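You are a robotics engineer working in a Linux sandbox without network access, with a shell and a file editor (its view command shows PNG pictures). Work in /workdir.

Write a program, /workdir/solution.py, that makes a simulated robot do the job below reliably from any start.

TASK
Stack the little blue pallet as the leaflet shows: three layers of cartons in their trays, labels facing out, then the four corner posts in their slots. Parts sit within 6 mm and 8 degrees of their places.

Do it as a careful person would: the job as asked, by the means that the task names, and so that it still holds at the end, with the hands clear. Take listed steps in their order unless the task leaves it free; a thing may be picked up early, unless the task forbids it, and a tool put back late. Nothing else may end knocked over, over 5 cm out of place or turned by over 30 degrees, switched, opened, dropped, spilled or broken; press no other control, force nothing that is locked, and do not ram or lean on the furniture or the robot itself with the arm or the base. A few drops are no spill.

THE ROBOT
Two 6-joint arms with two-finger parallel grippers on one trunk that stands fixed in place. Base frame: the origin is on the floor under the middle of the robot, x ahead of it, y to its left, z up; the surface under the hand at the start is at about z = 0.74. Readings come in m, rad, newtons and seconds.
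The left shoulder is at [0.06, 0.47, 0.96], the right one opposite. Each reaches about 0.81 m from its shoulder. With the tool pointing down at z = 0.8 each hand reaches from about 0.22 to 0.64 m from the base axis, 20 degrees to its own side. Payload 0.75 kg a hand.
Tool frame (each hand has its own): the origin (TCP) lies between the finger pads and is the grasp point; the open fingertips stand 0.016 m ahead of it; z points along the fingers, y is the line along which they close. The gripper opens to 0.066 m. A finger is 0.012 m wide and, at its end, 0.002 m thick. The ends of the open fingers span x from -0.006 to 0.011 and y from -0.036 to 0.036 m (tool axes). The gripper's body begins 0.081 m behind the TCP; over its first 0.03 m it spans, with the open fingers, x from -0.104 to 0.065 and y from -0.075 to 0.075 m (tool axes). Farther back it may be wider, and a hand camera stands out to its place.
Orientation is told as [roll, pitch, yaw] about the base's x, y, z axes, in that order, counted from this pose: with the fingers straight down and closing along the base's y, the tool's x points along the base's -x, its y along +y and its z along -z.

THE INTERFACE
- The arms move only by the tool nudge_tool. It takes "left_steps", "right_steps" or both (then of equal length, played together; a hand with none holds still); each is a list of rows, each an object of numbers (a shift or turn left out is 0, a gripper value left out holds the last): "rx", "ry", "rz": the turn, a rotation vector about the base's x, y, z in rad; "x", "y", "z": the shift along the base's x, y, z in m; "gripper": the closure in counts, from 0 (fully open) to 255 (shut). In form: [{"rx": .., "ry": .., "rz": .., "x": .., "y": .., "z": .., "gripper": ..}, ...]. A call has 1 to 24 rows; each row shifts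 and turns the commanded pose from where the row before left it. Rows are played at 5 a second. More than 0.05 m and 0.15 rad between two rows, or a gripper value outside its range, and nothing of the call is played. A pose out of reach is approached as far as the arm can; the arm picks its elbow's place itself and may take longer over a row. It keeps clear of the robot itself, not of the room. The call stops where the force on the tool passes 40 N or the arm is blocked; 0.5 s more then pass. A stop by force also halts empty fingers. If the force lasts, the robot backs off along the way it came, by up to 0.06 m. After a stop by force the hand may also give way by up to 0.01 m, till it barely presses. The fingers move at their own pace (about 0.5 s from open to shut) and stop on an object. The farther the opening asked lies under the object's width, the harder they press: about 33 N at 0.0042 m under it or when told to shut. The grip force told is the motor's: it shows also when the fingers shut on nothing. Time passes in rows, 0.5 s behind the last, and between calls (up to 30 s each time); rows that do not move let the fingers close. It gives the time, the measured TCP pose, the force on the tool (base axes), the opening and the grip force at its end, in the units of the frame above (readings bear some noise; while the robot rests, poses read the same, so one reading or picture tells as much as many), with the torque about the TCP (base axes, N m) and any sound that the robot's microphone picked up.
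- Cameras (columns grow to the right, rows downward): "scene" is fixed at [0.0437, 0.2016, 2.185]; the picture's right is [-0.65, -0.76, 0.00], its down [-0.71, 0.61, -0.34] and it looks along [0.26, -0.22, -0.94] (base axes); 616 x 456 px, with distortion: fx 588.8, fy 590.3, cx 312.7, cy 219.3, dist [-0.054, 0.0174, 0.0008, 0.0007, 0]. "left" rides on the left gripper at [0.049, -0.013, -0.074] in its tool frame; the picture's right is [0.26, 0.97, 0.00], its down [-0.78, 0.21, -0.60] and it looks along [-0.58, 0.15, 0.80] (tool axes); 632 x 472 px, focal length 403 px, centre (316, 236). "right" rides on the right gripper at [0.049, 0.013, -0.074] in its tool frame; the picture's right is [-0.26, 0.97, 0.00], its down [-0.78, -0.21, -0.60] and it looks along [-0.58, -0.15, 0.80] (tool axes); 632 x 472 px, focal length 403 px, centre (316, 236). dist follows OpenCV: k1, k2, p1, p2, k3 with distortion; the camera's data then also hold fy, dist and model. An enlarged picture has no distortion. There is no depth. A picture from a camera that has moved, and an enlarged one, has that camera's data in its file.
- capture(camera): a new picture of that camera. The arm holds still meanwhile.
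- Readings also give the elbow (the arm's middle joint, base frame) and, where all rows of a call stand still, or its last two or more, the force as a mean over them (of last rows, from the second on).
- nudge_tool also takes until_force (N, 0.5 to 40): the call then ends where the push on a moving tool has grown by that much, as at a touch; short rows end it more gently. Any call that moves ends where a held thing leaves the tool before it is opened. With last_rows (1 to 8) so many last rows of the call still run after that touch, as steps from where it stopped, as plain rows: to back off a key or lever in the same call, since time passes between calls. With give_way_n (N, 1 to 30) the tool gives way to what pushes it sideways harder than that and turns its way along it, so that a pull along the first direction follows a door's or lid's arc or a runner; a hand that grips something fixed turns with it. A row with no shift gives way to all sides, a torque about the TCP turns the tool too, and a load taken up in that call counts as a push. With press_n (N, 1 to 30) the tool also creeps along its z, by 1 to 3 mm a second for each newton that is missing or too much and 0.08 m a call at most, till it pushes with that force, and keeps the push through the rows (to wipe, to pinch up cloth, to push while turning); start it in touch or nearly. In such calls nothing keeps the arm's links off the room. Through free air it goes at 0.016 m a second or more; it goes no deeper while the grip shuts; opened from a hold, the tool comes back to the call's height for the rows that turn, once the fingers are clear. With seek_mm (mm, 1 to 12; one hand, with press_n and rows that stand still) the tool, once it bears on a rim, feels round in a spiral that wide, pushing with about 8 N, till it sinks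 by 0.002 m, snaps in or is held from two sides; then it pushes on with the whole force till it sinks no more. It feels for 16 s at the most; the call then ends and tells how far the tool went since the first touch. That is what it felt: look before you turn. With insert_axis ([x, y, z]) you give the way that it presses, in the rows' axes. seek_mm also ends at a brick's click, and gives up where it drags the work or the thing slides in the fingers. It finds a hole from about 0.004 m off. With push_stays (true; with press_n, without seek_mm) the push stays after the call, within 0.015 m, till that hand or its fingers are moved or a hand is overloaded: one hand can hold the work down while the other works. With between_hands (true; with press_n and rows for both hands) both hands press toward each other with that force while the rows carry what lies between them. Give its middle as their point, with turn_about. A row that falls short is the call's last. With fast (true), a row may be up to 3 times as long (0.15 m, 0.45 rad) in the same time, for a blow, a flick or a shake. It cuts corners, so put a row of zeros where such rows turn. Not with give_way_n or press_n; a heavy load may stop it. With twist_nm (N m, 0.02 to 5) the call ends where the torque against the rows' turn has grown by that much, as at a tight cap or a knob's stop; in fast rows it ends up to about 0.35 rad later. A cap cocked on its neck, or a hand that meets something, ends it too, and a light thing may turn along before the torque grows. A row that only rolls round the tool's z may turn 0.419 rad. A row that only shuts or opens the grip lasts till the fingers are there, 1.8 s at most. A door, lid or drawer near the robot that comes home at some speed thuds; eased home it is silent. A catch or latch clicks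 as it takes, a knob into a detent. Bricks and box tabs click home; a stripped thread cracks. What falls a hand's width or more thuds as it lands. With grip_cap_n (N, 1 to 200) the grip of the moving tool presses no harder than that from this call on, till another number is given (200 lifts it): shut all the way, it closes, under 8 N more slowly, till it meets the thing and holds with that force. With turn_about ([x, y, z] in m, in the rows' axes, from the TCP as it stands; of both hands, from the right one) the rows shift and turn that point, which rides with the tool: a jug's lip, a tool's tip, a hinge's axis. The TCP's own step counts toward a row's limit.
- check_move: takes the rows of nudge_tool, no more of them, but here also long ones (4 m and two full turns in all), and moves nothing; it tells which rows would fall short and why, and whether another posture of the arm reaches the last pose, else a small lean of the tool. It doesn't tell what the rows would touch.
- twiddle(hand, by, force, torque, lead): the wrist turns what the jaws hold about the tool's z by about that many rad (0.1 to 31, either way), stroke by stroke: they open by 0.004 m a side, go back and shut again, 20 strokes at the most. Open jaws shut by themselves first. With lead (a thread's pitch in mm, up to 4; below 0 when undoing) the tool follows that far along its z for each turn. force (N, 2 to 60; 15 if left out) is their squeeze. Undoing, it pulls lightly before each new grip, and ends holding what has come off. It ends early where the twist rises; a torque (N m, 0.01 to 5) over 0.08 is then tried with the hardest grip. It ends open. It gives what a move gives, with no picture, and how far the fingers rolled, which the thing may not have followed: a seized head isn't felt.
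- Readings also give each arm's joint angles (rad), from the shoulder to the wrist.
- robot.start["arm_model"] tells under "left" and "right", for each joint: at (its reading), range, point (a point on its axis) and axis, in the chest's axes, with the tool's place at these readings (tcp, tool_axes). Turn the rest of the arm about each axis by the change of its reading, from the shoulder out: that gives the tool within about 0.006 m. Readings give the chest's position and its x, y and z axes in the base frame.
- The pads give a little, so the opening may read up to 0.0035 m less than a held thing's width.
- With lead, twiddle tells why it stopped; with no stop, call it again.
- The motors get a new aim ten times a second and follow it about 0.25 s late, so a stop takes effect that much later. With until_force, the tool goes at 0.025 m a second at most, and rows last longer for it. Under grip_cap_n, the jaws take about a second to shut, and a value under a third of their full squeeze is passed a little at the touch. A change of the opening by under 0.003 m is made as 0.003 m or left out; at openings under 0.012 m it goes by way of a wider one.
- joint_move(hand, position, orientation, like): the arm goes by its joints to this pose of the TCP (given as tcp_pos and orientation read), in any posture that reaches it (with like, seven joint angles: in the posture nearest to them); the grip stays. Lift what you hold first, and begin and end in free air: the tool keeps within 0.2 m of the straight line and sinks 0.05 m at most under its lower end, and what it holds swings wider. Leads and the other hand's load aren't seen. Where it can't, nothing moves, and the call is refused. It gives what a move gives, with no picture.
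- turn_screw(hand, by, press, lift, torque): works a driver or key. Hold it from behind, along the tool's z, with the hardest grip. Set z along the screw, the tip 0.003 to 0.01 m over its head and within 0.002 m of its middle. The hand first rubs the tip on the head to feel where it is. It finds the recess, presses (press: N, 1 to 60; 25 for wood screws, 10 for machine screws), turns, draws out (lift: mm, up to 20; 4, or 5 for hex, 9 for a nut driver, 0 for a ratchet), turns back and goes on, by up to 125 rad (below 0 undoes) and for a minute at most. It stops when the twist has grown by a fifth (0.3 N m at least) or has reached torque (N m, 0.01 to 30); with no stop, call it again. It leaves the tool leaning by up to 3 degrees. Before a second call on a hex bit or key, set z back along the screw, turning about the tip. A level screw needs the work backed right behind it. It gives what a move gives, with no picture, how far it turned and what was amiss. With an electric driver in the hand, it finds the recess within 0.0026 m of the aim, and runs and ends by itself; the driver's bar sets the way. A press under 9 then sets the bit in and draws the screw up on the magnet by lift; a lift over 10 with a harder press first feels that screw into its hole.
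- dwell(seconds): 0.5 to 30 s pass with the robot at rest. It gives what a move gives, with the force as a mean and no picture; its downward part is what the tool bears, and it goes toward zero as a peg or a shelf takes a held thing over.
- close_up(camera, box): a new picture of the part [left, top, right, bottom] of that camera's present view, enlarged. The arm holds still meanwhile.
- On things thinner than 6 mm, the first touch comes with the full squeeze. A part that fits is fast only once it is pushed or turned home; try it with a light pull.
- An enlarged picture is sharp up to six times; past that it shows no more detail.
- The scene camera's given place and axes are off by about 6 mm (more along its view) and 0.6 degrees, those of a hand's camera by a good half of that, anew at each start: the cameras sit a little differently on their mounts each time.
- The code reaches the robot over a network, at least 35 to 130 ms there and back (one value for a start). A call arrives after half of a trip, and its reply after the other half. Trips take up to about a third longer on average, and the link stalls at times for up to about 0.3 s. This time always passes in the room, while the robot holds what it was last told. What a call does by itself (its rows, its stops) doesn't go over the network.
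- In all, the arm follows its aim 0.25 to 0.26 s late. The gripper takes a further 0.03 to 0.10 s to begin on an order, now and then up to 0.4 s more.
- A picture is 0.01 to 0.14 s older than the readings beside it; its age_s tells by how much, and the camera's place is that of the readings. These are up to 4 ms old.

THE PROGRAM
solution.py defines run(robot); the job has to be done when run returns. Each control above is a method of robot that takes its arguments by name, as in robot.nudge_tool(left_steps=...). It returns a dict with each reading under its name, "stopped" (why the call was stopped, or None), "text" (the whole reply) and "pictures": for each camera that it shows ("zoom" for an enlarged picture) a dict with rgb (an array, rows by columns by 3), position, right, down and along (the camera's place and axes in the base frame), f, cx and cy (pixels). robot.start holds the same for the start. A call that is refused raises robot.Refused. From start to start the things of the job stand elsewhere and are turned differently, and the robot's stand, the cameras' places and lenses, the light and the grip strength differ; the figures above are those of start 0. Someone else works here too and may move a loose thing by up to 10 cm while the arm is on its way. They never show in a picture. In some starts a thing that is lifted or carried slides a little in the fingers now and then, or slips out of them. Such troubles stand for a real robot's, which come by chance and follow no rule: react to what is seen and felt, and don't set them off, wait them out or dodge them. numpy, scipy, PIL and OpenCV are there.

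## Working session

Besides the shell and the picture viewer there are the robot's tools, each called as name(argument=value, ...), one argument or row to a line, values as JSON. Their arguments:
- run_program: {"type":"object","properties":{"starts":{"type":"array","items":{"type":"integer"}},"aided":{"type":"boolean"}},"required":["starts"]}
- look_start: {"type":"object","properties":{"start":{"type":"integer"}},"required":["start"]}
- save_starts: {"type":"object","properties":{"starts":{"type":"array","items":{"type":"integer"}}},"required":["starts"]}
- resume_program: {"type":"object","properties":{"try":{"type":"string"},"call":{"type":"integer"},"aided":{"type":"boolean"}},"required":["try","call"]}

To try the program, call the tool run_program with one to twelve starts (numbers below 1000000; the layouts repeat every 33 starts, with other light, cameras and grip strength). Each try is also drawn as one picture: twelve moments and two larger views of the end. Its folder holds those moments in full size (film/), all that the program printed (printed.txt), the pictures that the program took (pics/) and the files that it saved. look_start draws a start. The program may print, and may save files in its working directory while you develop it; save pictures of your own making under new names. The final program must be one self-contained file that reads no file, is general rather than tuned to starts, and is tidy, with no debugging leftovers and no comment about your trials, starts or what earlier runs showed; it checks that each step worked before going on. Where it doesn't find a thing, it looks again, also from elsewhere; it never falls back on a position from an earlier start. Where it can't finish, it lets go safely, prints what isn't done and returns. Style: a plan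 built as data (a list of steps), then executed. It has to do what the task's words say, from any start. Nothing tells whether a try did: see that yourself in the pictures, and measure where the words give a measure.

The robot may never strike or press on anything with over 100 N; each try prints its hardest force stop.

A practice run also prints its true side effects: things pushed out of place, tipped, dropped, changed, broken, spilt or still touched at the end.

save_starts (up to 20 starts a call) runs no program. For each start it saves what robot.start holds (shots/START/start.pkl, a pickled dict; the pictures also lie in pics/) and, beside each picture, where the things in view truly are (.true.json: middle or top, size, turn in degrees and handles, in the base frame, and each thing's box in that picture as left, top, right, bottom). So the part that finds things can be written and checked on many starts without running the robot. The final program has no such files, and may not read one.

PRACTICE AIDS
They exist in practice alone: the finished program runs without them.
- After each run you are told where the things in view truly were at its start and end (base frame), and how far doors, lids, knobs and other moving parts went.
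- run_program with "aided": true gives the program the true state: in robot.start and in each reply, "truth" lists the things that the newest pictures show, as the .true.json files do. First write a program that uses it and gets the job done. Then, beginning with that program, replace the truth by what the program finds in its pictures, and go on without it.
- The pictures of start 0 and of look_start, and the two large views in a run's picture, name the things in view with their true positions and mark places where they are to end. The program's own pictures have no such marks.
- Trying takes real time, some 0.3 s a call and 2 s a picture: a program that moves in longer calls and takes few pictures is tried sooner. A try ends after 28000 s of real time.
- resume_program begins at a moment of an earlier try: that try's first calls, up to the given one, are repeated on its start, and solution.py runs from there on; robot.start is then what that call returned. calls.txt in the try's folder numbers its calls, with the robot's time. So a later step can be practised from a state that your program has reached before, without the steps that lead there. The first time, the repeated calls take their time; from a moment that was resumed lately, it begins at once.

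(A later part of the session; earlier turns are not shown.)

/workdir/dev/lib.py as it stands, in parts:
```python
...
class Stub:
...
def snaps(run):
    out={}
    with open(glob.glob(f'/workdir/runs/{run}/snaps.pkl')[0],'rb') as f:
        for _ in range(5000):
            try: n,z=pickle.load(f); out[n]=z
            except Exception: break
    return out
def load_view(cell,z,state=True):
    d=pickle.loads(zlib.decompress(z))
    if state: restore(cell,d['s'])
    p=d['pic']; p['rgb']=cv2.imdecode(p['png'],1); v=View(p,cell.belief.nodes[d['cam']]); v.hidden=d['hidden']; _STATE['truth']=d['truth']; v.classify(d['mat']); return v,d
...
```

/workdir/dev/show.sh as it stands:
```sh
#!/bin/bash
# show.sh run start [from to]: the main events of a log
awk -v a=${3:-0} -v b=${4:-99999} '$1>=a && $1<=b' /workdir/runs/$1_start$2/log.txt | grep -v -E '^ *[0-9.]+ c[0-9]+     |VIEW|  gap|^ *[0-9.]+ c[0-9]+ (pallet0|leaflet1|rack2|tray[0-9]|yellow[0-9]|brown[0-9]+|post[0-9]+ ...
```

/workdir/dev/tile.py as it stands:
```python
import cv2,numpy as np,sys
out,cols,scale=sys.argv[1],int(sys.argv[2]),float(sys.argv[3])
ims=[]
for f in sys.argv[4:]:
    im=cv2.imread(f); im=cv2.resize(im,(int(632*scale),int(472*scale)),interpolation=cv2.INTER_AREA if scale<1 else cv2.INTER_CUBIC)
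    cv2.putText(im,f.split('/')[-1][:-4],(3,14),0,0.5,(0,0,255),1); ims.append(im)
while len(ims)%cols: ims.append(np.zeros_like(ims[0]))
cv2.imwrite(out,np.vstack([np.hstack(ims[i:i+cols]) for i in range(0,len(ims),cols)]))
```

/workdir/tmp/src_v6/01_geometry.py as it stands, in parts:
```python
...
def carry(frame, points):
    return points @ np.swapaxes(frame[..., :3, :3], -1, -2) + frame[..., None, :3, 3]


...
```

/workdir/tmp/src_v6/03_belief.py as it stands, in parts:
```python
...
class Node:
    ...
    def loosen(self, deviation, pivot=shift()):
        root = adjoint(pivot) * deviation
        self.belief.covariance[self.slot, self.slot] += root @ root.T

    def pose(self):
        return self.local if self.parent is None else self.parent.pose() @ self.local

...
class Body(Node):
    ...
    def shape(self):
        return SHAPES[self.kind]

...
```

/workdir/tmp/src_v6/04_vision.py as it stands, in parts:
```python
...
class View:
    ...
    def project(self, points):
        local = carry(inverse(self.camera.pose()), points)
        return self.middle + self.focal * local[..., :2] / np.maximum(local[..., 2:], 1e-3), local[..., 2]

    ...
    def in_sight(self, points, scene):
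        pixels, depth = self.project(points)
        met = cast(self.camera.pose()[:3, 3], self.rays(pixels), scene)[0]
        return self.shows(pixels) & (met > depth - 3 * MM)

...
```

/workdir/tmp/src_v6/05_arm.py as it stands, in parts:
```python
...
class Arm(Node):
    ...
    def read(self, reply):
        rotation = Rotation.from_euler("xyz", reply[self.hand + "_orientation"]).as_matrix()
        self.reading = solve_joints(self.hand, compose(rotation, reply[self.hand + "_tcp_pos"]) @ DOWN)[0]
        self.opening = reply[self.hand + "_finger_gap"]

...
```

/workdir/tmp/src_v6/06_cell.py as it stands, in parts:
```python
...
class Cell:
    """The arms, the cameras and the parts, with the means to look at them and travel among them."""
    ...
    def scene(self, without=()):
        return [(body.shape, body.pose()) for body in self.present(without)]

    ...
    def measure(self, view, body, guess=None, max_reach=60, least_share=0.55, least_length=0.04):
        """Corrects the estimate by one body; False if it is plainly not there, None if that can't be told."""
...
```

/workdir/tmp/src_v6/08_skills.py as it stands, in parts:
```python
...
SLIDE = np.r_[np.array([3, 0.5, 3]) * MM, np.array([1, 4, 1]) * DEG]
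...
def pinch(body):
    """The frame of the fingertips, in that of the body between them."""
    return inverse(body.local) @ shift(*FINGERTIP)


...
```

View /workdir/tmp/a.png

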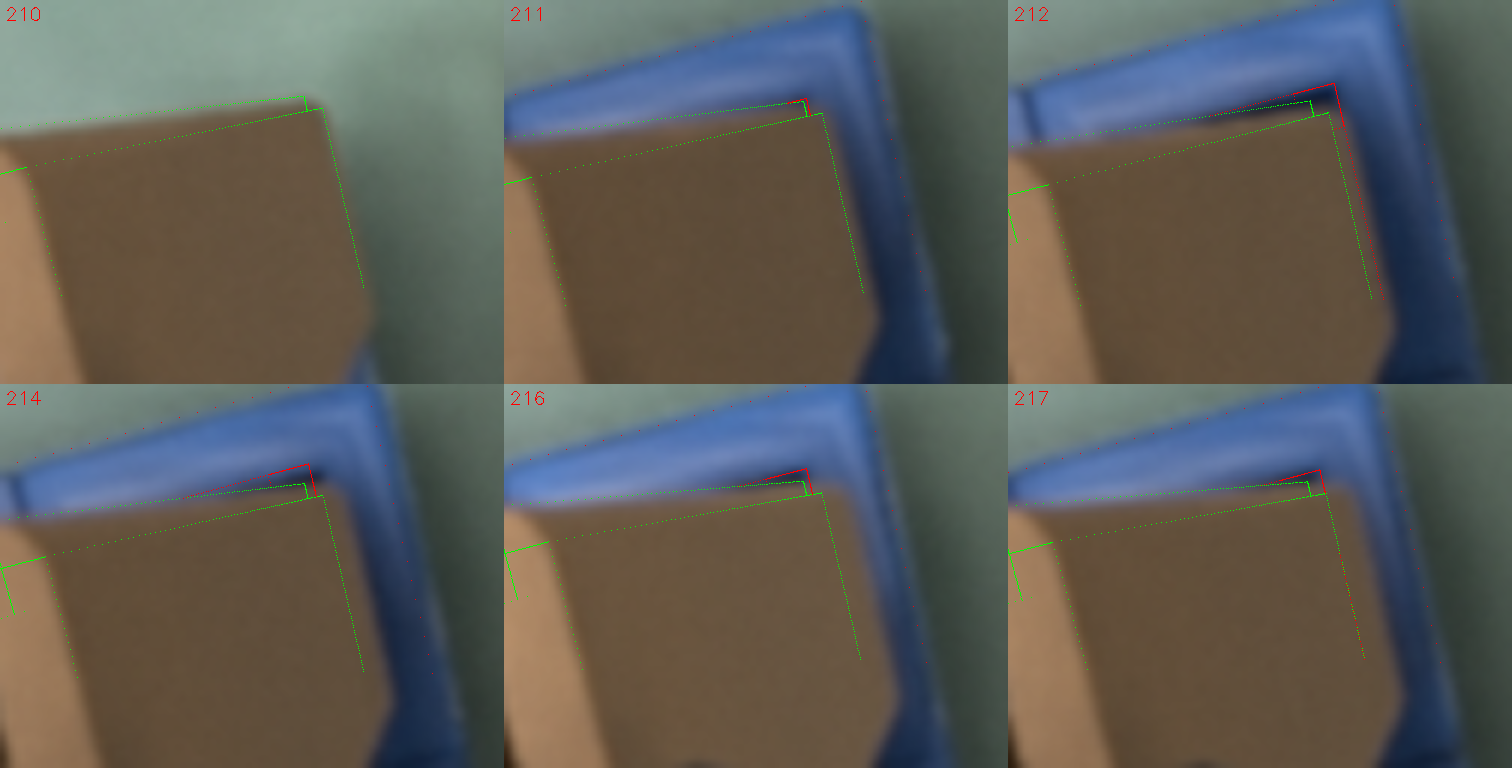

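```bash
cd /workdir && W=170 dev/show.sh 025 1180 1150 1800; echo; W=170 dev/show.sh 025 1340 640 1400
```

```text
1157.4 c652 SETDOWN [ 0.38 -0.5 ]
1174.0 c661   released post18 [-0.23 -1.1   1.03 -0.31  0.04  0.52]
1174.0 c661 STEP carton 1 of layer 3
1174.0 c661 STEP carton 2 of layer 3
1174.0 c661 STEP carton 3 of layer 3
1174.0 c661 STEP carton 4 of layer 3
1174.0 c661 STEP post 1
1174.0 c662 PICK right post19 [ 0.33 -0.32] tilt 12 
1210.2 c686   released post19 [-0.2   0.43  0.96  0.24 -0.01 -0.39]
1213.4 c688   stack tray4[ 0.5 -0.2  0.7] brown16[23.7 43.9  0.6] brown12[-42.3  20.4   0.5] brown10[-20.9 -45.3   0.3] brown17[ 43.5 -22.8   0.7]
1213.4 c688 STEP post 2
1213.4 c689 PICK right post20 [ 0.48 -0.42] tilt 12 
1244.7 c711   released post20 [-0.07 -0.01  0.96  0.11 -0.11  0.04]
1252.0 c715   stack tray4[0.7 0.  0.7] brown16[23.8 44.3  0.6] brown12[-42.   20.7   0.5] brown10[-20.4 -45.    0.4] brown17[ 43.8 -22.3   0.8]
1252.0 c715 STEP post 3
1252.0 c716 PICK right post21 [ 0.53 -0.41] tilt 6 
1284.5 c739   released post21 [ 0.02  0.34  0.9  -0.02 -0.45  0.49]
1291.5 c743   stack tray4[-1.5  5.2  0.6] brown12[-44.   26.    0.2] brown16[22.2 49.5  0.4] brown10[-22.7 -39.8   0.1] brown17[ 41.6 -17.4   0.6]
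1291.5 c743 STEP tray 3
1291.5 c744 PICK right post19 [ 0.29 -0.06] tilt 12 
1304.6 c750 SETDOWN [ 0.33 -0.3 ]
1320.6 c759   released post19 [ 3.38  1.1   0.79  0.26 -0.63 -0.25]
1320.6 c760 PICK right post20 [ 0.33 -0.18] tilt 12 ROUGH
1330.3 c766 SETDOWN [ 0.48 -0.55]
1351.7 c778   released post20 [-0.41 -4.53  1.04 -0.92  0.05  0.1 ]
1351.7 c778 STEP carton 1 of layer 3
1351.7 c778 STEP carton 2 of layer 3
1351.7 c778 STEP carton 3 of layer 3
1351.7 c778 STEP carton 4 of layer 3
1351.7 c778 STEP post 1
1351.7 c779 PICK right post19 [ 0.32 -0.32] tilt 12 
1390.3 c802   released post19 [ 0.01  0.17  1.16  0.15  0.05 -0.01]
1393.4 c804   stack tray4[ 0.6 -0.7  0.5] brown16[23.7 43.6  0.6] brown17[ 43.6 -23.1   0.7] brown12[-42.1  19.9   0.4] brown10[-20.7 -45.9   0.3]
1393.4 c804 STEP post 2
1393.4 c805 PICK right post18 [ 0.37 -0.52] tilt 12 
1428.0 c827   released post18 [ 0.13  0.58  1.    0.03 -0.04 -0.17]
1435.2 c831   stack tray4[-1.4  4.9  0.6] brown16[21.7 49.1  0.6] brown17[ 41.6 -17.5   0.7] brown10[-22.7 -40.2   0.3] brown12[-44.1  25.3   0.3]
1435.2 c831 STEP tray 3
1435.2 c832 PICK right post19 [ 0.3  -0.06] tilt 12 ROUGH
1448.1 c840 SETDOWN [ 0.33 -0.3 ]
1465.3 c850   released post19 [ 1.21 -0.62  1.02 -0.26 -0.07 -0.11]
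1465.3 c851 PICK right post21 [ 0.46 -0.14] tilt 12 
1476.8 c857 SETDOWN [ 0.56 -0.23]
1492.4 c868   released post21 [-1.3   3.15  0.68  0.88 -0.05  0.42]
1492.4 c869 PICK right post18 [ 0.33 -0.18] tilt 12 ROUGH
1510.9 c878 SETDOWN [ 0.38 -0.5 ]
1529.9 c889   released post18 [ 0.71  3.83  0.72  1.14 -0.29  0.13]
1529.9 c890 PICK right brown16 [ 0.33 -0.09] tilt 0 
1542.2 c896 SETBACK the fingers do not get round the brown
1550.4 c901   stack tray4[ 0.7 -0.2  0.6] brown16[23.8 44.1  0.6] brown17[ 43.7 -22.6   0.8] brown10[-20.6 -45.1   0.2] brown12[-42.1  20.5   0.4]
1550.4 c901 STEP carton 1 of layer 3
1550.4 c901 STEP carton 2 of layer 3
1550.4 c901 STEP carton 3 of layer 3
1550.4 c901 STEP carton 4 of layer 3
1550.4 c901 STEP post 1
1550.4 c902 PICK right post19 [ 0.33 -0.32] tilt 12 
1612.2 c949   released post19 [-0.04  0.29  0.91  0.1   0.01 -0.07]
1615.4 c951   stack tray4[ 0.5 -0.5  0.4] brown16[23.7 44.   0.4] brown12[-42.2  20.4   0.5] brown10[-21.  -45.2   0. ] brown17[ 43.5 -22.8   0.6]
1615.4 c951 STEP post 2
1615.4 c952 PICK right post21 [ 0.54 -0.22] tilt 12 
1651.5 c977   released post21 [ 0.02  0.66  0.85  0.18  0.13 -0.25]
1658.6 c981   stack tray4[0.8 0.  0.6] brown16[23.9 44.5  0.5] brown12[-41.8  20.6   0.5] brown10[-20.5 -45.    0.3] brown17[ 43.8 -22.2   0.8]
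1658.6 c981 STEP post 3
1658.6 c982 PICK right post18 [ 0.37 -0.5 ] tilt 12 
1702.5 c1004   released post18 [-0.17  0.61  0.71  0.31 -0.28  0.27]
1705.8 c1006   stack tray4[ 0.6 -0.   0.5] brown16[23.8 44.2  0.4] brown12[-42.1  20.7   0.3] brown10[-20.7 -45.    0.3] brown17[ 43.6 -22.5   0.6]
1705.8 c1006 STEP post 4
1705.8 c1007 PICK right post20 [ 0.49 -0.57] tilt 12 
1767.8 c1045   released post20 [ 0.22 -0.15  1.11  0.02 -0.16 -0.38]
1772.1 c1047   stack tray4[ 0.6 -0.4  0.3] brown16[23.8 44.1  0.3] brown17[ 43.3 -22.3   0.4] brown12[-42.1  20.8   0.3] brown10[-21.  -45.2   0. ]
1772.1 c1047 STEP stand clear
1779.2 c1049 SUMMARY t0.4 b2.3 b2.5 b0.6 b2.1 t0.9 y1.8 y1.0 y1.0 y2.0 t0.7 b1.3 b0.8 b3.0 b2.3 p2.3 p2.1 p2.2 p1.1

 645.2 c340   released yellow7 [-0.59  1.1   0.07 -0.09 -0.17  0.12]
 652.4 c344   stack tray4[ 0.  -0.1 -0. ] yellow8[-43.4 -23.7  -1. ] yellow9[-22.6  44.2  -0.4] yellow7[ 22.5 -42.2   0. ]
 652.4 c344 STEP carton 4 of layer 2
 652.4 c345 PICK right yellow6 [ 0.49 -0.5 ] tilt 12 
 668.4 c352 SETDOWN [ 0.51 -0.53]
 679.4 c360   released yellow6 [-0.48 -1.36  0.01 -0.01 -0.01 -0.04]
 679.4 c361 PICK right yellow6 [ 0.5  -0.53] tilt 0 
 719.5 c381   released yellow6 [ 0.01  0.53  0.01 -0.21  0.08  0.05]
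 728.6 c385   stack tray4[ 0.1 -0.1  0. ] yellow9[-23.6  43.8  -0.2] yellow8[-43.6 -23.8  -1. ] yellow7[ 22.4 -42.3   0.1] yellow6[42.7 23.3 -0.1]
 728.6 c385 STEP tray 3
 728.6 c386 PICK left tray5 [0.63 0.43] tilt 0 
 751.6 c394 SETDOWN [0.51 0.1 ]
 765.5 c403   released tray5 [-2.07 -4.04 -0.2   0.18 -0.05 -0.33]
 765.5 c404 PICK left tray5 [0.51 0.09] tilt 0 
 782.4 c410 SETDOWN [0.53 0.07]
 793.0 c418   released tray5 [ 0.51 -0.36 -0.01 -0.    0.   -0.04]
 793.0 c419 PICK left tray5 [0.53 0.07] tilt 0 
 807.1 c426 SETDOWN [0.53 0.05]
 816.2 c433   released tray5 [-0.11  0.96  0.    0.   -0.   -0.13]
 816.2 c434 PICK left tray5 [0.53 0.05] tilt 0 
 836.7 c443 SETDOWN [0.53 0.07]
 845.9 c450   released tray5 [-0.06 -0.01 -0.1   0.06 -0.03 -0.16]
 845.9 c451 PICK left tray5 [0.53 0.07] tilt 0 
 862.7 c457 SETDOWN [0.53 0.05]
 871.6 c464   released tray5 [-1.04  0.14 -0.02 -0.01  0.01  0.09]
 871.6 c465 PICK left tray5 [0.53 0.04] tilt 0 
 882.5 c470 SETDOWN [0.53 0.07]
 892.0 c477   released tray5 [-0.55 -0.14 -0.    0.   -0.   -0.16]
 892.0 c478 PICK left tray5 [0.53 0.07] tilt 0 
 903.1 c483 SETDOWN [0.53 0.05]
 912.5 c490   released tray5 [-0.43 -0.34 -0.   -0.    0.   -0.17]
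 912.5 c491 PICK left tray5 [0.53 0.04] tilt 0 
 924.9 c497 SETDOWN [0.53 0.07]
 934.0 c504   released tray5 [-0.62 -0.53 -0.    0.   -0.   -0.22]
 934.0 c505 PICK left tray5 [0.53 0.07] tilt 0 
 946.3 c511 SETDOWN [0.53 0.05]
 955.3 c518   released tray5 [-0.51  1.08 -0.01 -0.01  0.01 -0.05]
 955.3 c519 PICK left tray5 [0.53 0.05] tilt 0 
 975.4 c528 SETDOWN [0.53 0.07]
 984.0 c535   released tray5 [ 0.36 -1.42 -0.03  0.02 -0.01 -0.21]
 984.0 c536 PICK left tray5 [0.53 0.07] tilt 0 
 999.1 c544 SETDOWN [0.53 0.05]
1010.0 c552   released tray5 [ 0.39 -0.23 -0.01 -0.    0.   -0.26]
1010.0 c553 PICK left tray5 [0.53 0.04] tilt 0 
1029.5 c562 SETDOWN [0.53 0.07]
1038.7 c569   released tray5 [ 0.97  1.49 -0.01 -0.01  0.01 -0.  ]
1038.7 c570 PICK left tray5 [0.53 0.07] tilt 0 
1051.1 c576 SETDOWN [0.53 0.05]
1061.6 c584   released tray5 [-0.27 -0.69 -0.02 -0.01  0.01  0.01]
1061.6 c585 PICK left tray5 [0.53 0.04] tilt 0 
1080.1 c592 SETDOWN [0.53 0.07]
1089.3 c599   released tray5 [ 0.55 -0.82 -0.05  0.03 -0.02 -0.22]
1089.3 c600 PICK left tray5 [0.53 0.07] tilt 0 
1106.5 c606 SETDOWN [0.53 0.05]
1115.6 c613   released tray5 [-0.7  -0.19 -0.02 -0.01  0.01 -0.11]
1115.6 c614 PICK left tray5 [0.53 0.04] tilt 0 
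1133.1 c621 SETDOWN [0.53 0.07]
1142.1 c628   released tray5 [-0.19  0.19  0.01 -0.03  0.   -0.24]
1142.1 c629 PICK left tray5 [0.53 0.07] tilt 0 
1158.3 c635 SETDOWN [0.53 0.05]
1167.7 c642   released tray5 [ 0.02  0.48  0.01  0.01 -0.   -0.3 ]
1167.7 c643 PICK left tray5 [0.53 0.05] tilt 0 
1182.2 c651 SETDOWN [0.53 0.07]
1191.1 c658   released tray5 [-0.23  0.21 -0.01 -0.    0.   -0.33]
1191.1 c659 PICK left tray5 [0.53 0.07] tilt 0 
1211.8 c668 SETDOWN [0.53 0.05]
1222.2 c676   released tray5 [ 0.8  -0.53 -0.01  0.   -0.   -0.13]
1222.2 c677 PICK left tray5 [0.53 0.04] tilt 0 
1241.9 c685 SETDOWN [0.53 0.07]
1252.8 c693   released tray5 [ 1.16 -0.43  0.    0.   -0.   -0.  ]
1252.8 c693 SETBACK no tray stays in its place
1266.3 c699   stack tray4[ 0.2 -0.  -0. ] yellow8[-43.4 -23.8  -1. ] yellow9[-23.6  44.   -0.3] yellow7[ 22.5 -42.3   0.1] yellow6[42.8 23.3 -0.2]
1266.3 c700 PICK left tray5 [0.53 0.07] tilt 0 
1285.3 c706 SETDOWN [0.53 0.05]
1294.3 c713   released tray5 [-0.6  -0.12  0.01  0.01 -0.01 -0.22]
1294.3 c714 PICK left tray5 [0.53 0.04] tilt 0 
1304.3 c719 SETDOWN [0.53 0.07]
1313.5 c726   released tray5 [-0.53  0.45 -0.    0.   -0.   -0.43]
1313.5 c727 PICK left tray5 [0.53 0.07] tilt 0 
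1326.5 c734 SETDOWN [0.53 0.05]
1337.0 c742   released tray5 [-0.79 -0.22 -0.02 -0.01  0.01 -0.01]
1337.0 c743 PICK left tray5 [0.53 0.04] tilt 0 
1353.2 c749 SETDOWN [0.53 0.07]
1364.0 c757   released tray5 [ 0.72 -1.08  0.03 -0.03  0.01  0.05]
1364.0 c758 PICK left tray5 [0.53 0.07] tilt 0 
1380.2 c764 SETDOWN [0.53 0.05]
1389.4 c771   released tray5 [ 0.1  -0.38 -0.    0.    0.   -0.04]
1389.4 c772 PICK left tray5 [0.53 0.04] tilt 0 
```

```bash
cd /workdir && W=170 dev/show.sh 025 1340 1400 2500 | grep -v "stack\|released" | head -80; awk '$1>=1284 && $1<=1292' runs/025_start1180/log.txt | cut -c1-130
```

```text
1401.4 c778 SETDOWN [0.53 0.07]
1410.2 c786 PICK left tray5 [0.53 0.07] tilt 0 
1421.1 c791 SETDOWN [0.53 0.05]
1430.2 c799 PICK right tray5 [0.53 0.04] tilt 36 
1475.2 c826 PICK right tray5 [ 0.36 -0.07] tilt 0 
1511.7 c848 STEP carton 1 of layer 3
1511.7 c849 PICK left brown17 [0.36 0.18] tilt 0 
1534.2 c858 SETDOWN [0.33 0.12]
1544.0 c866 PICK right brown17 [0.33 0.12] tilt 24 
1588.3 c891 STEP carton 2 of layer 3
1588.3 c892 PICK left brown12 [0.45 0.27] tilt 0 
1607.8 c898 SETDOWN [0.33 0.12]
1621.2 c907 PICK right brown12 [0.33 0.12] tilt 24 
1663.7 c931 STEP carton 3 of layer 3
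1663.7 c932 PICK left brown13 [0.39 0.44] tilt 0 
1685.2 c940 SETDOWN [0.33 0.12]
1697.6 c948 PICK right brown13 [0.33 0.12] tilt 24 
1741.6 c973 STEP carton 4 of layer 3
1741.6 c974 PICK left brown14 [0.31 0.44] tilt 0 
1763.5 c982 SETDOWN [0.3 0.1]
1778.1 c992 PICK right brown14 [0.31 0.09] tilt 12 
1805.2 c1001 SETDOWN [ 0.3  -0.25]
1821.3 c1010 PICK right brown14 [ 0.31 -0.25] tilt 0 
1862.2 c1035 STEP post 1
1862.2 c1036 PICK right post19 [ 0.43 -0.34] tilt 12 
1876.6 c1044 SETBACK a pose is out of the right arm's reach
1876.6 c1044 SETDOWN [ 0.3  -0.28]
1894.0 c1056 PICK right post19 [ 0.3  -0.29] tilt 18 
1936.6 c1082 STEP post 2
1936.6 c1083 PICK right post18 [ 0.49 -0.36] tilt 12 
1976.3 c1104 STEP post 3
1976.3 c1105 PICK right post20 [ 0.41 -0.4 ] tilt 12 
2026.2 c1136 STEP post 4
2026.2 c1137 PICK right post21 [ 0.47 -0.42] tilt 12 
2072.0 c1163 STEP tray 3
2072.0 c1164 PICK right post18 [ 0.3  -0.01] tilt 12 
2091.4 c1173 SETDOWN [ 0.3  -0.25]
2116.7 c1186 PICK right post20 [ 0.3  -0.13] tilt 12 ROUGH
2127.5 c1192 SETDOWN [ 0.53 -0.23]
2140.7 c1201 PICK right post19 [ 0.43 -0.01] tilt 18 
2154.9 c1209 SETDOWN [ 0.61 -0.43]
2178.2 c1220 STEP carton 1 of layer 3
2178.2 c1220 STEP carton 2 of layer 3
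2178.2 c1220 STEP carton 3 of layer 3
2178.2 c1220 STEP carton 4 of layer 3
2178.2 c1220 STEP post 1
2178.2 c1221 PICK right post18 [ 0.31 -0.27] tilt 18 
2197.8 c1229 SETBACK a pose is out of the right arm's reach
2197.8 c1229 SETDOWN [ 0.3  -0.28]
2215.7 c1241 PICK right post18 [ 0.29 -0.28] tilt 12 
2233.7 c1249 SETBACK a pose is out of the right arm's reach
2233.7 c1249 SETDOWN [ 0.3  -0.25]
2249.8 c1259 PICK right post18 [ 0.32 -0.27] tilt 24 
2290.9 c1285 STEP post 2
2290.9 c1286 PICK right post20 [ 0.55 -0.23] tilt 12 
2366.9 c1341 STEP post 3
2366.9 c1342 PICK right post19 [ 0.61 -0.45] tilt 12 
2419.5 c1374 STEP post 4
2419.5 c1374 STEP stand clear
2425.3 c1375 SUMMARY t0.8 b1.0 b2.0 b2.4 b1.9 t0.3 y1.6 y2.3 y0.9 y1.1 t0.8 b1.9 b0.7 b1.8 b1.0 p2.4 p2.6 p2.6 p2.3
1284.5 c739 VIEW 208 cam right
1284.5 c739     post21    ok sh 0.83 su 0.53 L 408 chi  1.0 [ 0.13  0.53  1.26  0.02 -0.45  0.49]
1284.5 c739     pallet0   ok sh 0.82 su 0.71 L 209 chi  0.1 [-0.02  0.03  0.06 -0.01 -0.03  0.04]
1284.5 c739     brown10   ok sh 0.91 su 0.55 L 238 chi  0.3 [ 0.01 -0.39  0.11 -0.   -0.01 -0.09]
1284.5 c739     brown12   ok sh 0.96 su 0.79 L 320 chi  0.8 [ 0.41 -0.07  0.14  0.1  -0.01 -0.08]
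1284.5 c739     tray4     ok sh 1.00 su 1.00 L 174 chi  1.3 [-0.23 -0.36  0.02  0.02 -0.    0.08]
1284.5 c739     yellow7   NO sh 0.05 su 0.06 L  68 chi  0.0 [ 0.    0.01 -0.   -0.   -0.   -0.01]
1284.5 c739     brown16   ok sh 1.00 su 1.00 L  45 chi  3.0 [-0.5  -0.69  0.2   0.07 -0.06 -0.15]
1284.5 c739     tray5     NO sh 0.25 su 0.12 L 145 chi  0.1 [-0.07  0.   -0.    0.   -0.    0.01]
1284.5 c739     brown11   ok sh 0.80 su 0.59 L  52 chi  1.4 [ 0.   -0.39 -0.02 -0.01  0.   -0.  ]
1284.5 c739     tray3     ok sh 0.63 su 0.39 L 135 chi  0.1 [ 0.1  -0.01  0.01 -0.   -0.01 -0.01]
1284.5 c739     leaflet1  ok sh 0.74 su 0.52 L 222 chi  0.6 [ 0.24 -0.01  0.23 -0.02 -0.02  0.04]
1284.5 c739   released post21 [ 0.02  0.34  0.9  -0.02 -0.45  0.49]
1287.3 c741 VIEW 209 cam right
1287.3 c741     pallet0   ok sh 0.88 su 0.84 L 299 chi  4.2 [ 0.55 -0.55  0.07  0.04 -0.05 -0.25]
1287.3 c741     brown16   NO sh 0.75 su 0.15 L 562 chi  4.5 [ 0.76  0.36 -0.22 -0.05 -0.06  0.08]
1287.3 c741     brown12   ok sh 0.84 su 0.49 L 603 chi  2.0 [-0.32  0.3  -0.2  -0.01  0.    0.04]
1287.3 c741     brown10   ok sh 0.88 su 0.67 L 471 chi  1.2 [ 0.04 -0.19 -0.28  0.02 -0.03  0.22]
1287.3 c741     brown17   ok sh 0.95 su 0.82 L 482 chi  0.5 [-0.22 -0.05 -0.2  -0.02  0.04  0.05]
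1287.3 c741     tray4     ok sh 0.56 su 0.41 L 412 chi  3.1 [ 0.17  0.46 -0.1   0.03 -0.05  0.16]
1287.3 c741     tray5     NO sh 0.06 su 0.05 L 361 chi  0.2 [-0.1   0.03 -0.   -0.   -0.02 -0.  ]
1287.3 c741     tray5     ok sh 0.75 su 0.67 L 184 chi  1.3 [ 3.46  3.27  0.08 -0.02 -0.02 -0.16]
1287.3 c741     tray3     NO sh 0.46 su 0.10 L 241 chi  1.1 [-0.2   0.19 -0.01 -0.02 -0.02  0.01]
1287.3 c741     post19    ok sh 0.85 su 0.56 L 108 chi  0.8 [-0.03  0.19 -0.09 -0.11 -0.01  0.09]
1287.3 c741     post20    ok sh 0.69 su 0.60 L 196 chi  0.2 [ 0.01  0.03  0.3  -0.01  0.08 -0.02]
1287.3 c741     post21    ok sh 0.88 su 0.83 L 161 chi  0.6 [-0.16  0.04  0.53 -0.07  0.09 -0.14]
1287.3 c741     brown16   NO sh 0.74 su 0.15 L 574 chi  4.0 [ 0.5   0.52 -0.04 -0.08 -0.02 -0.11]
1287.3 c741     tray5     NO sh 0.07 su 0.05 L 361 chi  0.2 [-0.11  0.05  0.   -0.01 -0.02  0.01]
1287.3 c741     tray3     NO sh 0.50 su 0.11 L 237 chi  1.0 [-0.18  0.18 -0.   -0.02 -0.02  0.01]
1287.3 c741     leaflet1  ok sh 0.74 su 0.52 L 369 chi  1.3 [-0.18 -0.19 -0.38 -0.02  0.04  0.04]
1291.5 c743 VIEW 210 cam right
1291.5 c743     pallet0   ok sh 0.96 su 0.88 L 351 chi  0.6 [0.1  0.31 0.09 0.03 0.03 0.04]
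1291.5 c743     brown16   ok sh 0.87 su 0.70 L 470 chi  1.1 [ 0.26  0.25 -0.08 -0.02  0.07  0.  ]
1291.5 c743     brown12   NO sh 0.76 su 0.18 L 507 chi  0.9 [ 0.22  0.05  0.17 -0.   -0.05  0.01]
1291.5 c743     brown10   ok sh 0.91 su 0.65 L 491 chi  0.3 [ 0.02 -0.06  0.08  0.03  0.06  0.05]
1291.5 c743     brown17   ok sh 0.97 su 0.81 L 337 chi  1.5 [-0.2   0.21  0.21 -0.03 -0.03 -0.01]
1291.5 c743     tray4     NO sh 0.44 su 0.08 L 315 chi  0.2 [-0.11  0.02  0.    0.   -0.   -0.02]
1291.5 c743     tray4     ok sh 0.76 su 0.57 L 229 chi  1.8 [-2.26  4.75  0.   -0.02  0.11 -0.21]
1291.5 c743     tray5     NO sh 0.81 su 0.09 L 334 chi  5.3 [-1.52 -1.37  0.01  0.02 -0.02  0.06]
1291.5 c743     tray3     ok sh 0.66 su 0.39 L 328 chi  0.2 [-0.22 -0.32  0.02  0.01 -0.02  0.02]
1291.5 c743     post19    NO sh 0.54 su 0.51 L 146 chi  1.5 [ 0.26 -0.01  0.23 -0.08  0.1  -0.05]
1291.5 c743     post20    ok sh 0.72 su 0.64 L 108 chi  0.2 [-0.12  0.01 -0.03  0.04  0.    0.15]
1291.5 c743     post21    ok sh 0.88 su 0.83 L 210 chi  0.7 [ 0.06 -0.08  0.1   0.15 -0.   -0.28]
1291.5 c743     brown12   NO sh 0.17 su 0.01 L 491 chi  0.2 [-0.03  0.12  0.15  0.14 -0.01  0.07]
1291.5 c743     tray5     NO sh 0.33 su 0.07 L 338 chi  1.7 [-0.03 -0.37 -0.    0.04 -0.   -0.13]
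1291.5 c743     brown11   NO sh 0.45 su 0.35 L  57 chi  0.3 [ 0.   -0.16 -0.01 -0.01  0.   -0.04]
1291.5 c743     post19    NO sh 0.54 su 0.51 L 146 chi  1.4 [ 0.2   0.01  0.23 -0.07  0.1  -0.03]
1291.5 c743   stack tray4[-1.5  5.2  0.6] brown12[-44.   26.    0.2] brown16[22.2 49.5  0.4] brown10[-22.7 -39.8   0.1] brown17[ 4
1291.5 c743 STEP tray 3
1291.5 c744 VIEW 211 cam scene
1291.5 c744     pallet0   ok sh 0.76 su 0.62 L 436 chi  0.2 [ 0.1   0.15  0.01 -0.01  0.01  0.04]
1291.5 c744     brown16   NO sh 0.11 su 0.05 L 452 chi  2.9 [-0.56  0.68  0.12 -0.13 -0.04 -0.37]
1291.5 c744     brown12   ok sh 0.71 su 0.21 L 256 chi  0.9 [-0.29 -0.25  0.02  0.08  0.   -0.05]
1291.5 c744     brown17   NO sh 0.31 su 0.12 L 171 chi  0.9 [ 0.17  0.31 -0.02 -0.07  0.03 -0.03]
1291.5 c744     tray4     NO sh 0.30 su 0.13 L 437 chi  0.1 [-0.07 -0.09  0.02  0.02  0.02  0.06]
1291.5 c744     tray3     ok sh 1.00 su 1.00 L 236 chi  1.0 [ 0.01  0.34 -0.01 -0.02  0.   -0.02]
1291.5 c744     post18    ok sh 0.93 su 0.57 L 570 chi  0.1 [-0.02  0.08  0.05  0.06  0.04  0.02]
1291.5 c744     leaflet1  ok sh 0.94 su 0.89 L 1207 chi  0.0 [-0.02 -0.02  0.    0.01  0.   -0.01]
1291.5 c744     rack2     ok sh 0.95 su 0.94 L 316 chi  0.7 [-0.24  0.01 -0.03  0.01 -0.01 -0.07]
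1291.5 c744 PICK right post19 [ 0.29 -0.06] tilt 12 
```

```bash
cd /workdir && python dev/tile.py tmp/a.png 2 0.8 runs/025_start1180/v2{09,10}.jpg; awk '$1>=2026 && $1<=2073' runs/025_start1340/log.txt | grep -E "VIEW|tray5|stack" | tail -22| cut -c1-170
```

```text
2026.2 c1136     tray5     NO sh 0.72 su 0.09 L 307 chi  0.3 [ 0.01 -0.17 -0.03 -0.   -0.03  0.04]
2026.2 c1136   stack tray5[-0.9 -0.2  0. ] brown13[-24.  -44.3  -0.5] brown14[-43.9  22.6  -0.3] brown12[ 42.5 -23.3  -0.4] brown17[22.4 44.9 -0.3]
2026.2 c1137 VIEW 308 cam scene
2026.2 c1137     tray5     ok sh 0.72 su 0.66 L 370 chi  0.1 [ 0.07  0.    0.01  0.   -0.    0.04]
2033.9 c1140 VIEW 309 cam right
2037.1 c1142 VIEW 310 cam right
2050.7 c1150 VIEW 311 cam right
2050.7 c1150     tray5     ok sh 0.59 su 0.60 L 271 chi  0.8 [-0.21 -0.09 -0.05 -0.05  0.   -0.14]
2054.4 c1153 VIEW 312 cam right
2054.4 c1153     tray5     NO sh 0.34 su 0.08 L 211 chi  0.5 [-0.13 -0.05 -0.04 -0.02  0.05  0.09]
2054.4 c1153     tray5     NO sh 0.45 su 0.18 L 118 chi  1.7 [ 4.1  -0.01 -0.    0.    0.01  3.32]
2054.4 c1153     tray5     NO sh 0.36 su 0.09 L 211 chi  0.6 [-0.14 -0.05 -0.04 -0.02  0.05  0.1 ]
2064.9 c1159 VIEW 313 cam right
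2064.9 c1159     tray5     ok sh 0.63 su 0.47 L 428 chi  1.2 [ 0.34  0.22  0.09  0.05 -0.05 -0.13]
2068.4 c1161 VIEW 314 cam right
2068.4 c1161     tray5     NO sh 0.69 su 0.13 L 552 chi  0.7 [ 0.12 -0.19 -0.01  0.05  0.    0.  ]
2068.4 c1161     tray5     NO sh 0.69 su 0.13 L 552 chi  0.7 [ 0.11 -0.19 -0.01  0.05 -0.    0.  ]
2072.0 c1163 VIEW 315 cam right
2072.0 c1163     tray5     NO sh 0.34 su 0.20 L 316 chi  0.9 [ 0.2  -0.17  0.02  0.02  0.01 -0.03]
2072.0 c1163     tray5     ok sh 0.74 su 0.57 L 319 chi  1.4 [-4.58 -1.51 -0.    0.03 -0.03  0.07]
2072.0 c1163   stack tray5[-4.9 -1.5 -0.2] brown14[-47.9  21.2  -0.3] brown17[18.3 43.3 -0.5] brown13[-28.2 -45.9  -0.7] brown12[ 38.4 -24.9  -0.4]
2072.0 c1164 VIEW 316 cam scene
```

View /workdir/tmp/a.png

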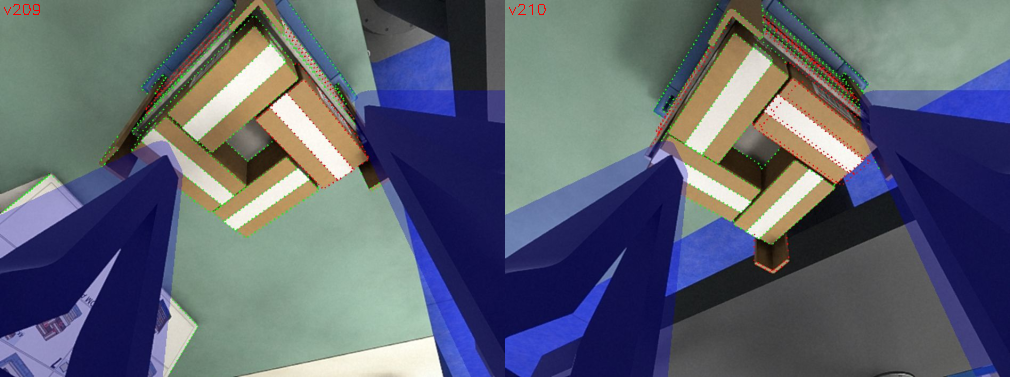

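```bash
cd /workdir && p(){ echo "=== $1 $2"; awk -v a=$2 -v b=$3 '$1>=a && $1<=b' runs/025_start$1/log.txt | grep -E "VIEW|PICK|SET|gap|sink|DRAG|$4" | cut -c1-130; }; p 1340 1862.2 1876.6 post19; p 1340 2178.2 2197.8 post18; p 1126 440 468.6 xx; p 1126 750 774.2 xx; p 1199 343 390 brown15; p 1199 630 656.6 xx; p 1284 410 436.4 xx
```

```text
=== 1340 1862.2
1862.2 c1035 VIEW 276 cam right
1862.2 c1036 VIEW 277 cam scene
1862.2 c1036 PICK right post19 [ 0.43 -0.34] tilt 12 
1867.5 c1038 VIEW 278 cam right
1867.5 c1038     post19    NO sh 0.76 su 0.18 L 303 chi  0.7 [0.26 0.37 0.   0.08 0.   0.17]
1867.5 c1038     post19    ok sh 0.86 su 0.45 L 295 chi  0.9 [ 0.55  1.19  0.08  0.38 -0.1   0.27]
1876.6 c1044   gap 1.9
1876.6 c1044 SETBACK a pose is out of the right arm's reach
1876.6 c1044 SETDOWN [ 0.3  -0.28]
=== 1340 2178.2
2178.2 c1220 VIEW 327 cam right
2178.2 c1221 VIEW 328 cam scene
2178.2 c1221 PICK right post18 [ 0.31 -0.27] tilt 18 
2190.0 c1224 VIEW 329 cam right
2190.0 c1224     post18    ok sh 0.83 su 0.27 L 429 chi  4.6 [-1.33 -1.96  0.6  -0.59  0.53 -0.11]
2197.8 c1229   gap 1.9
2197.8 c1229 SETBACK a pose is out of the right arm's reach
2197.8 c1229 SETDOWN [ 0.3  -0.28]
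=== 1126 440
 441.5 c229 VIEW 65 cam right
 445.8 c231 VIEW 66 cam right
 445.8 c232 VIEW 67 cam scene
 445.8 c232 PICK left brown12 [0.64 0.05] tilt 38 ROUGH
 459.1 c235 VIEW 68 cam left
 468.6 c241   gap 44.9
 468.6 c241 SETDOWN [0.3 0.1]
 468.6 c241 SETBACK a pose is out of the left arm's reach
 468.6 c241 SETDOWN [ 0.53 -0.03]
=== 1126 750
 751.7 c392     sink -0.8 [ 0.58 -0.53]
 753.3 c393     sink -0.5 [0.04 1.18]
 756.3 c396 VIEW 110 cam right
 760.7 c398 VIEW 111 cam right
 760.7 c399 VIEW 112 cam scene
 760.7 c399 PICK right yellow7 [ 0.7  -0.33] tilt 27 ROUGH
 767.6 c401 VIEW 113 cam right
 774.2 c405   gap 44.7
 774.2 c405 SETDOWN [ 0.61 -0.45]
 774.2 c405 SETBACK a pose is out of the right arm's reach
=== 1199 343
 343.5 c194 SETBACK the right arm was stopped: stopped in row 6 (right hand): the held thing left the tool; the commanded pose is 
 343.5 c194 LOSE brown15
 348.3 c198 VIEW 64 cam right
 348.3 c198     brown15   NO sh 0.29 su 0.21 L 376 chi  0.1 [-18.95  -7.53  -0.03   0.02  -0.     0.2 ]
 348.3 c198 ADOPT brown15 False [0.31 0.28]
 348.3 c199 VIEW 65 cam scene
 348.3 c199     brown15   ok sh 1.00 su 1.00 L 506 chi  0.0 [-0.87  0.51 -0.01  0.   -0.    2.97]
 348.3 c199 ADOPT brown15 True [ 0.65 -0.07]
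 348.3 c199 PICK right brown15 [ 0.65 -0.07] tilt 38 ROUGH
 355.0 c201 VIEW 66 cam right
 355.0 c201     brown15   ok sh 0.96 su 0.88 L 555 chi  1.6 [ 0.88 -0.17 -0.52 -0.05  0.    0.02]
 360.5 c204   gap 43.6
 360.5 c204 SETDOWN [ 0.53 -0.2 ]
 360.5 c204 SETBACK a pose is out of the right arm's reach
 360.5 c204 SETDOWN [ 0.53 -0.2 ]
 366.6 c206 VIEW 67 cam right
 366.6 c206     brown15   ok sh 0.93 su 0.77 L 525 chi 13.5 [-1.83  8.26  2.15  5.14 -0.19 -9.71]
 370.8 c208     sink -0.3 [ 1.31 -0.92]
 374.6 c211 VIEW 68 cam right
 374.6 c211     brown15   ok sh 0.98 su 0.94 L 593 chi  0.5 [ 0.62 -0.33 -0.12 -0.14 -0.09 -0.1 ]
 374.6 c211   released brown15 [ 1.83 -1.15 -0.13 -0.1  -0.09 -0.31]
 378.3 c213 VIEW 69 cam right
 378.3 c213     brown15   ok sh 0.99 su 0.96 L 687 chi  1.0 [-0.11  0.33 -0.02  0.06 -0.04 -0.16]
 378.3 c214 VIEW 70 cam scene
 378.3 c214     brown15   ok sh 1.00 su 1.00 L 472 chi  0.0 [ 0.05  0.01 -0.01 -0.01  0.01  0.01]
 378.3 c214 PICK right brown15 [ 0.53 -0.2 ] tilt 0 
 382.0 c216 VIEW 71 cam right
 382.0 c216     brown15   NO sh 0.00 su 0.01 L 265 chi  0.0 [ 0.  0.  0.  0. -0. -0.]
 382.0 c216     brown15   NO sh 0.00 su 0.01 L 265 chi  0.0 [ 0. -0.  0. -0. -0. -0.]
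 382.0 c216     brown15   NO sh 0.00 su 0.01 L 265 chi  0.0 [ 0.  0.  0.  0. -0. -0.]
 382.0 c216 LOSE brown15
 385.3 c218 VIEW 72 cam right
 385.3 c218     brown15   ok sh 0.97 su 0.87 L 660 chi  1.5 [-15.34 -59.94  -0.34   0.02   0.01   0.4 ]
 388.4 c219 SETBACK the brown has to be taken in another way
=== 1199 630
 638.5 c359 VIEW 111 cam right
 643.4 c362   gap 1.8
 643.4 c362 SETDOWN [ 0.58 -0.55]
 656.6 c366 VIEW 112 cam right
 656.6 c366 SETBACK a pose is out of the right arm's reach
=== 1284 410
 414.1 c215 VIEW 66 cam right
 414.1 c216 VIEW 67 cam scene
 414.1 c216 PICK left brown12 [0.66 0.08] tilt 38 ROUGH
 426.6 c219 VIEW 68 cam left
 436.4 c225   gap 44.1
 436.4 c225 SETDOWN [0.3  0.07]
 436.4 c225 SETBACK a pose is out of the left arm's reach
 436.4 c225 SETDOWN [ 0.53 -0.03]
```

```bash
cd /workdir && p(){ echo "=== $1 $2"; awk -v a=$2 -v b=$3 '$1>=a && $1<=b' runs/025_start$1/log.txt | grep -E "VIEW|PICK|SET|gap|sink|DRAG|$4" | cut -c1-130; }; p 1091 870 905 xx; p 1384 1172 1200 post; p 1384 1262 1300 post; p 1029 780 810 tray4; python - <<'EOF'
exec(open('/workdir/dev/lib.py').read())
for run,t0,t1 in (('025_start1091',880,889),('025_start1384',1268,1281)):
    L=open(f'/workdir/runs/{run}/calls.txt').read().split('\n')
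    print(len(L)); c=521 if '1091' in run else 731
    for l in L[c-7:c+1]: print(l[:260])
EOF
```

```text
=== 1091 870
 882.5 c517 VIEW 135 cam left
 888.5 c521 SETBACK the fingers do not get round the brown
 900.4 c525 VIEW 136 cam right
 900.4 c526 VIEW 137 cam scene
 900.4 c526 PICK left brown16 [ 0.62 -0.02] tilt 50 
=== 1384 1172
1173.7 c661 VIEW 181 cam right
1173.7 c661     post20    ok sh 0.60 su 0.55 L 371 chi  1.6 [-0.1  -0.08  0.78 -0.08  0.19  0.24]
1173.7 c661 STEP post 3
1173.7 c662 VIEW 182 cam scene
1173.7 c662     post20    ok sh 0.89 su 0.53 L 422 chi  0.3 [ 0.04 -0.02 -0.11  0.03  0.08 -0.01]
1173.7 c662     post19    ok sh 0.90 su 0.54 L 478 chi  0.3 [-0.01  0.06 -0.06 -0.08  0.02  0.03]
1173.7 c662 PICK right post21 [ 0.65 -0.31] tilt 24 
1182.9 c665 VIEW 183 cam right
1182.9 c665     post21    ok sh 0.89 su 0.57 L 386 chi  6.1 [-0.24 -0.12 -0.02  0.24 -0.29 -0.59]
1182.9 c665     post18    ok sh 0.90 su 0.39 L 265 chi  0.3 [ 0.2  -0.04 -0.02 -0.03  0.01 -0.01]
1182.9 c665 SETBACK the post has to be taken in another way
1187.6 c668 VIEW 184 cam right
1187.6 c668     post19    ok sh 0.66 su 0.31 L 222 chi  0.1 [0.02 0.06 0.   0.01 0.02 0.09]
1187.6 c668     post20    ok sh 0.70 su 0.48 L 317 chi  0.1 [-0.02 -0.08 -0.01 -0.04 -0.03 -0.04]
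1187.6 c669 VIEW 185 cam scene
1187.6 c669     post19    ok sh 0.90 su 0.54 L 478 chi  0.3 [-0.03  0.05 -0.04 -0.08  0.01  0.02]
1187.6 c669     post18    ok sh 0.87 su 0.68 L 592 chi  0.7 [ 0.08  0.09  0.01 -0.06  0.07 -0.  ]
1187.6 c669     post21    ok sh 0.92 su 0.74 L 393 chi  0.0 [-0.03  0.02 -0.   -0.01 -0.02 -0.  ]
1187.6 c669 PICK right post18 [ 0.63 -0.25] tilt 18 ROUGH
1193.6 c671 VIEW 186 cam right
1193.6 c671     post18    ok sh 0.87 su 0.57 L 196 chi  3.2 [-0.32  0.28 -0.39 -0.14 -0.11 -0.01]
1193.6 c671     post21    ok sh 0.93 su 0.75 L 354 chi  3.6 [-0.05 -0.22 -0.46  0.15 -0.1  -0.18]
1199.8 c675   gap 1.9
1199.8 c675 SETDOWN [ 0.46 -0.3 ]
=== 1384 1262
1262.4 c719     sink 3.0 [-2.3   4.07]
1265.3 c722 VIEW 199 cam right
1265.3 c722     post18    ok sh 0.90 su 0.51 L 383 chi  1.1 [ 0.39  0.23  1.53 -0.01 -0.29 -0.04]
1265.3 c722     post20    ok sh 0.67 su 0.51 L  60 chi  2.2 [ 0.03  0.24  0.28 -0.18  0.09  0.11]
1265.3 c722   released post18 [ 0.4   0.04  1.29 -0.04 -0.32 -0.06]
1268.9 c724 VIEW 200 cam right
1268.9 c724     post19    ok sh 0.77 su 0.33 L 372 chi  0.0 [ 0.01  0.01 -0.   -0.    0.02  0.06]
1268.9 c724     post20    ok sh 0.85 su 0.67 L 343 chi  0.2 [-0.07 -0.    0.03 -0.   -0.06 -0.01]
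1268.9 c724     post18    ok sh 0.93 su 0.84 L 215 chi  1.4 [-0.58  0.08  0.9  -0.07  0.24 -0.04]
1268.9 c724 STEP post 4
1268.9 c725 VIEW 201 cam scene
1268.9 c725     post19    ok sh 0.89 su 0.54 L 421 chi  0.4 [-0.15  0.08 -0.02 -0.07  0.01  0.03]
1268.9 c725     post18    ok sh 1.00 su 1.00 L 252 chi  0.4 [ 0.06  0.03  0.06 -0.04  0.08  0.06]
1268.9 c725     post21    ok sh 0.92 su 0.74 L 393 chi  0.0 [-0.03  0.02 -0.   -0.   -0.02 -0.  ]
1268.9 c725 PICK right post21 [ 0.65 -0.3 ] tilt 18 ROUGH
1274.5 c727 VIEW 202 cam right
1274.5 c727     post21    NO sh 0.94 su 0.02 L 200 chi  2.7 [-0.56 -0.16 -0.11  0.02 -0.18  0.14]
1274.5 c727     post21    ok sh 1.00 su 1.00 L 200 chi  0.4 [-0.45 -1.67 -0.05  0.04 -0.21 -0.2 ]
1280.7 c731 SETBACK the fingers do not get round the post
1285.2 c734 VIEW 203 cam right
1285.2 c734     post19    ok sh 0.70 su 0.29 L 118 chi  0.1 [-0.03  0.06 -0.02 -0.02 -0.01 -0.  ]
1285.2 c734     post20    ok sh 0.91 su 0.81 L 231 chi  0.3 [-0.07  0.03  0.05 -0.03 -0.06  0.06]
1285.2 c734     post18    ok sh 0.91 su 0.76 L 208 chi  0.1 [ 0.08 -0.   -0.    0.01 -0.07  0.01]
1288.5 c736 VIEW 204 cam right
1288.5 c736     post20    ok sh 0.60 su 0.34 L 222 chi  0.3 [0.1  0.11 0.04 0.01 0.03 0.05]
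1288.5 c736     post18    ok sh 0.84 su 0.64 L 268 chi  0.3 [-0.04  0.19  0.07  0.11  0.   -0.01]
1288.5 c737 VIEW 205 cam scene
1288.5 c737     post20    ok sh 0.89 su 0.53 L 422 chi  0.3 [ 0.06  0.02 -0.04 -0.    0.07 -0.  ]
1288.5 c737     post19    ok sh 0.90 su 0.54 L 478 chi  0.3 [-0.09  0.06 -0.02 -0.07  0.    0.02]
1288.5 c737 PICK right post21 [ 0.65 -0.3 ] tilt 18 ROUGH
1293.4 c739 VIEW 206 cam right
1293.4 c739     post21    ok sh 1.00 su 1.00 L 214 chi  0.2 [ 0.12 -0.13 -0.05  0.02 -0.08 -0.07]
=== 1029 780
 789.3 c430 VIEW 125 cam left
 789.3 c430     tray4     ok sh 1.00 su 1.00 L 219 chi  1.1 [-0.18 -0.44 -0.41 -0.08 -0.   -0.01]
 792.5 c432 SETBACK the fingers did not close on the tray
 802.8 c437 VIEW 126 cam right
 802.8 c438 VIEW 127 cam scene
 802.8 c438     tray4     NO sh 0.00 su 0.11 L 987 chi  0.0 [ 0.  0.  0. -0. -0.  0.]
 802.8 c438 LOSE tray4
 802.8 c438     tray4     ok sh 0.91 su 0.86 L 987 chi  0.0 [ 2.29  1.11  0.    0.   -0.   -4.14]
 802.8 c438 ADOPT tray4 True [0.63 0.36]
 802.8 c438 PICK left tray4 [0.63 0.36] tilt 0 
852
515 877.1 s nudge_tool
516 882.5 s nudge_tool
517 882.6 s capture
518 884.7 s nudge_tool
519 885.9 s nudge_tool
520 887.1 s nudge_tool
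521 888.5 s nudge_tool
522 890.3 s nudge_tool
788
725 1269.8 s close_up
726 1274.5 s nudge_tool
727 1274.6 s capture
728 1277.0 s nudge_tool
729 1278.2 s nudge_tool
730 1279.5 s nudge_tool
731 1280.7 s nudge_tool
732 1281.7 s nudge_tool
```

```bash
cd /workdir
python - <<'EOF'
exec(open('/workdir/dev/lib.py').read())
S=snaps('025_start1284'); cell=Cell(Stub(1284)); _STATE['cell']=cell
ims=[]
for n in (210,264):
    v,d=load_view(cell,S[n]); b=cell.bodies[21]; b.loosen(SLIDE*.15,pinch(b)); cell.measure(v,b,max_reach=130)
    K=3; x0,y0=130,60
    im=cv2.resize(v.rgb[y0:y0+160,x0:x0+240,::-1],None,fx=K,fy=K,interpolation=cv2.INTER_CUBIC)
    E=b.shape.edges; P=(E[:,:1]+np.linspace(0,1,90)[None,:,None]*(E[:,1:]-E[:,:1])).reshape(-1,3); P=carry(b.pose(),P); P=P[v.in_sight(P,cell.scene())]
    for q in v.project(P)[0]:
        q=(q-[x0,y0]+.5)*K-.5; cv2.circle(im,tuple(np.round(q).astype(int).tolist()),0,(0,255,0),-1)
    ims.append(im)
cv2.imwrite('/workdir/tmp/a.png',np.hstack(ims))
EOF
```

```text
(no output)
```

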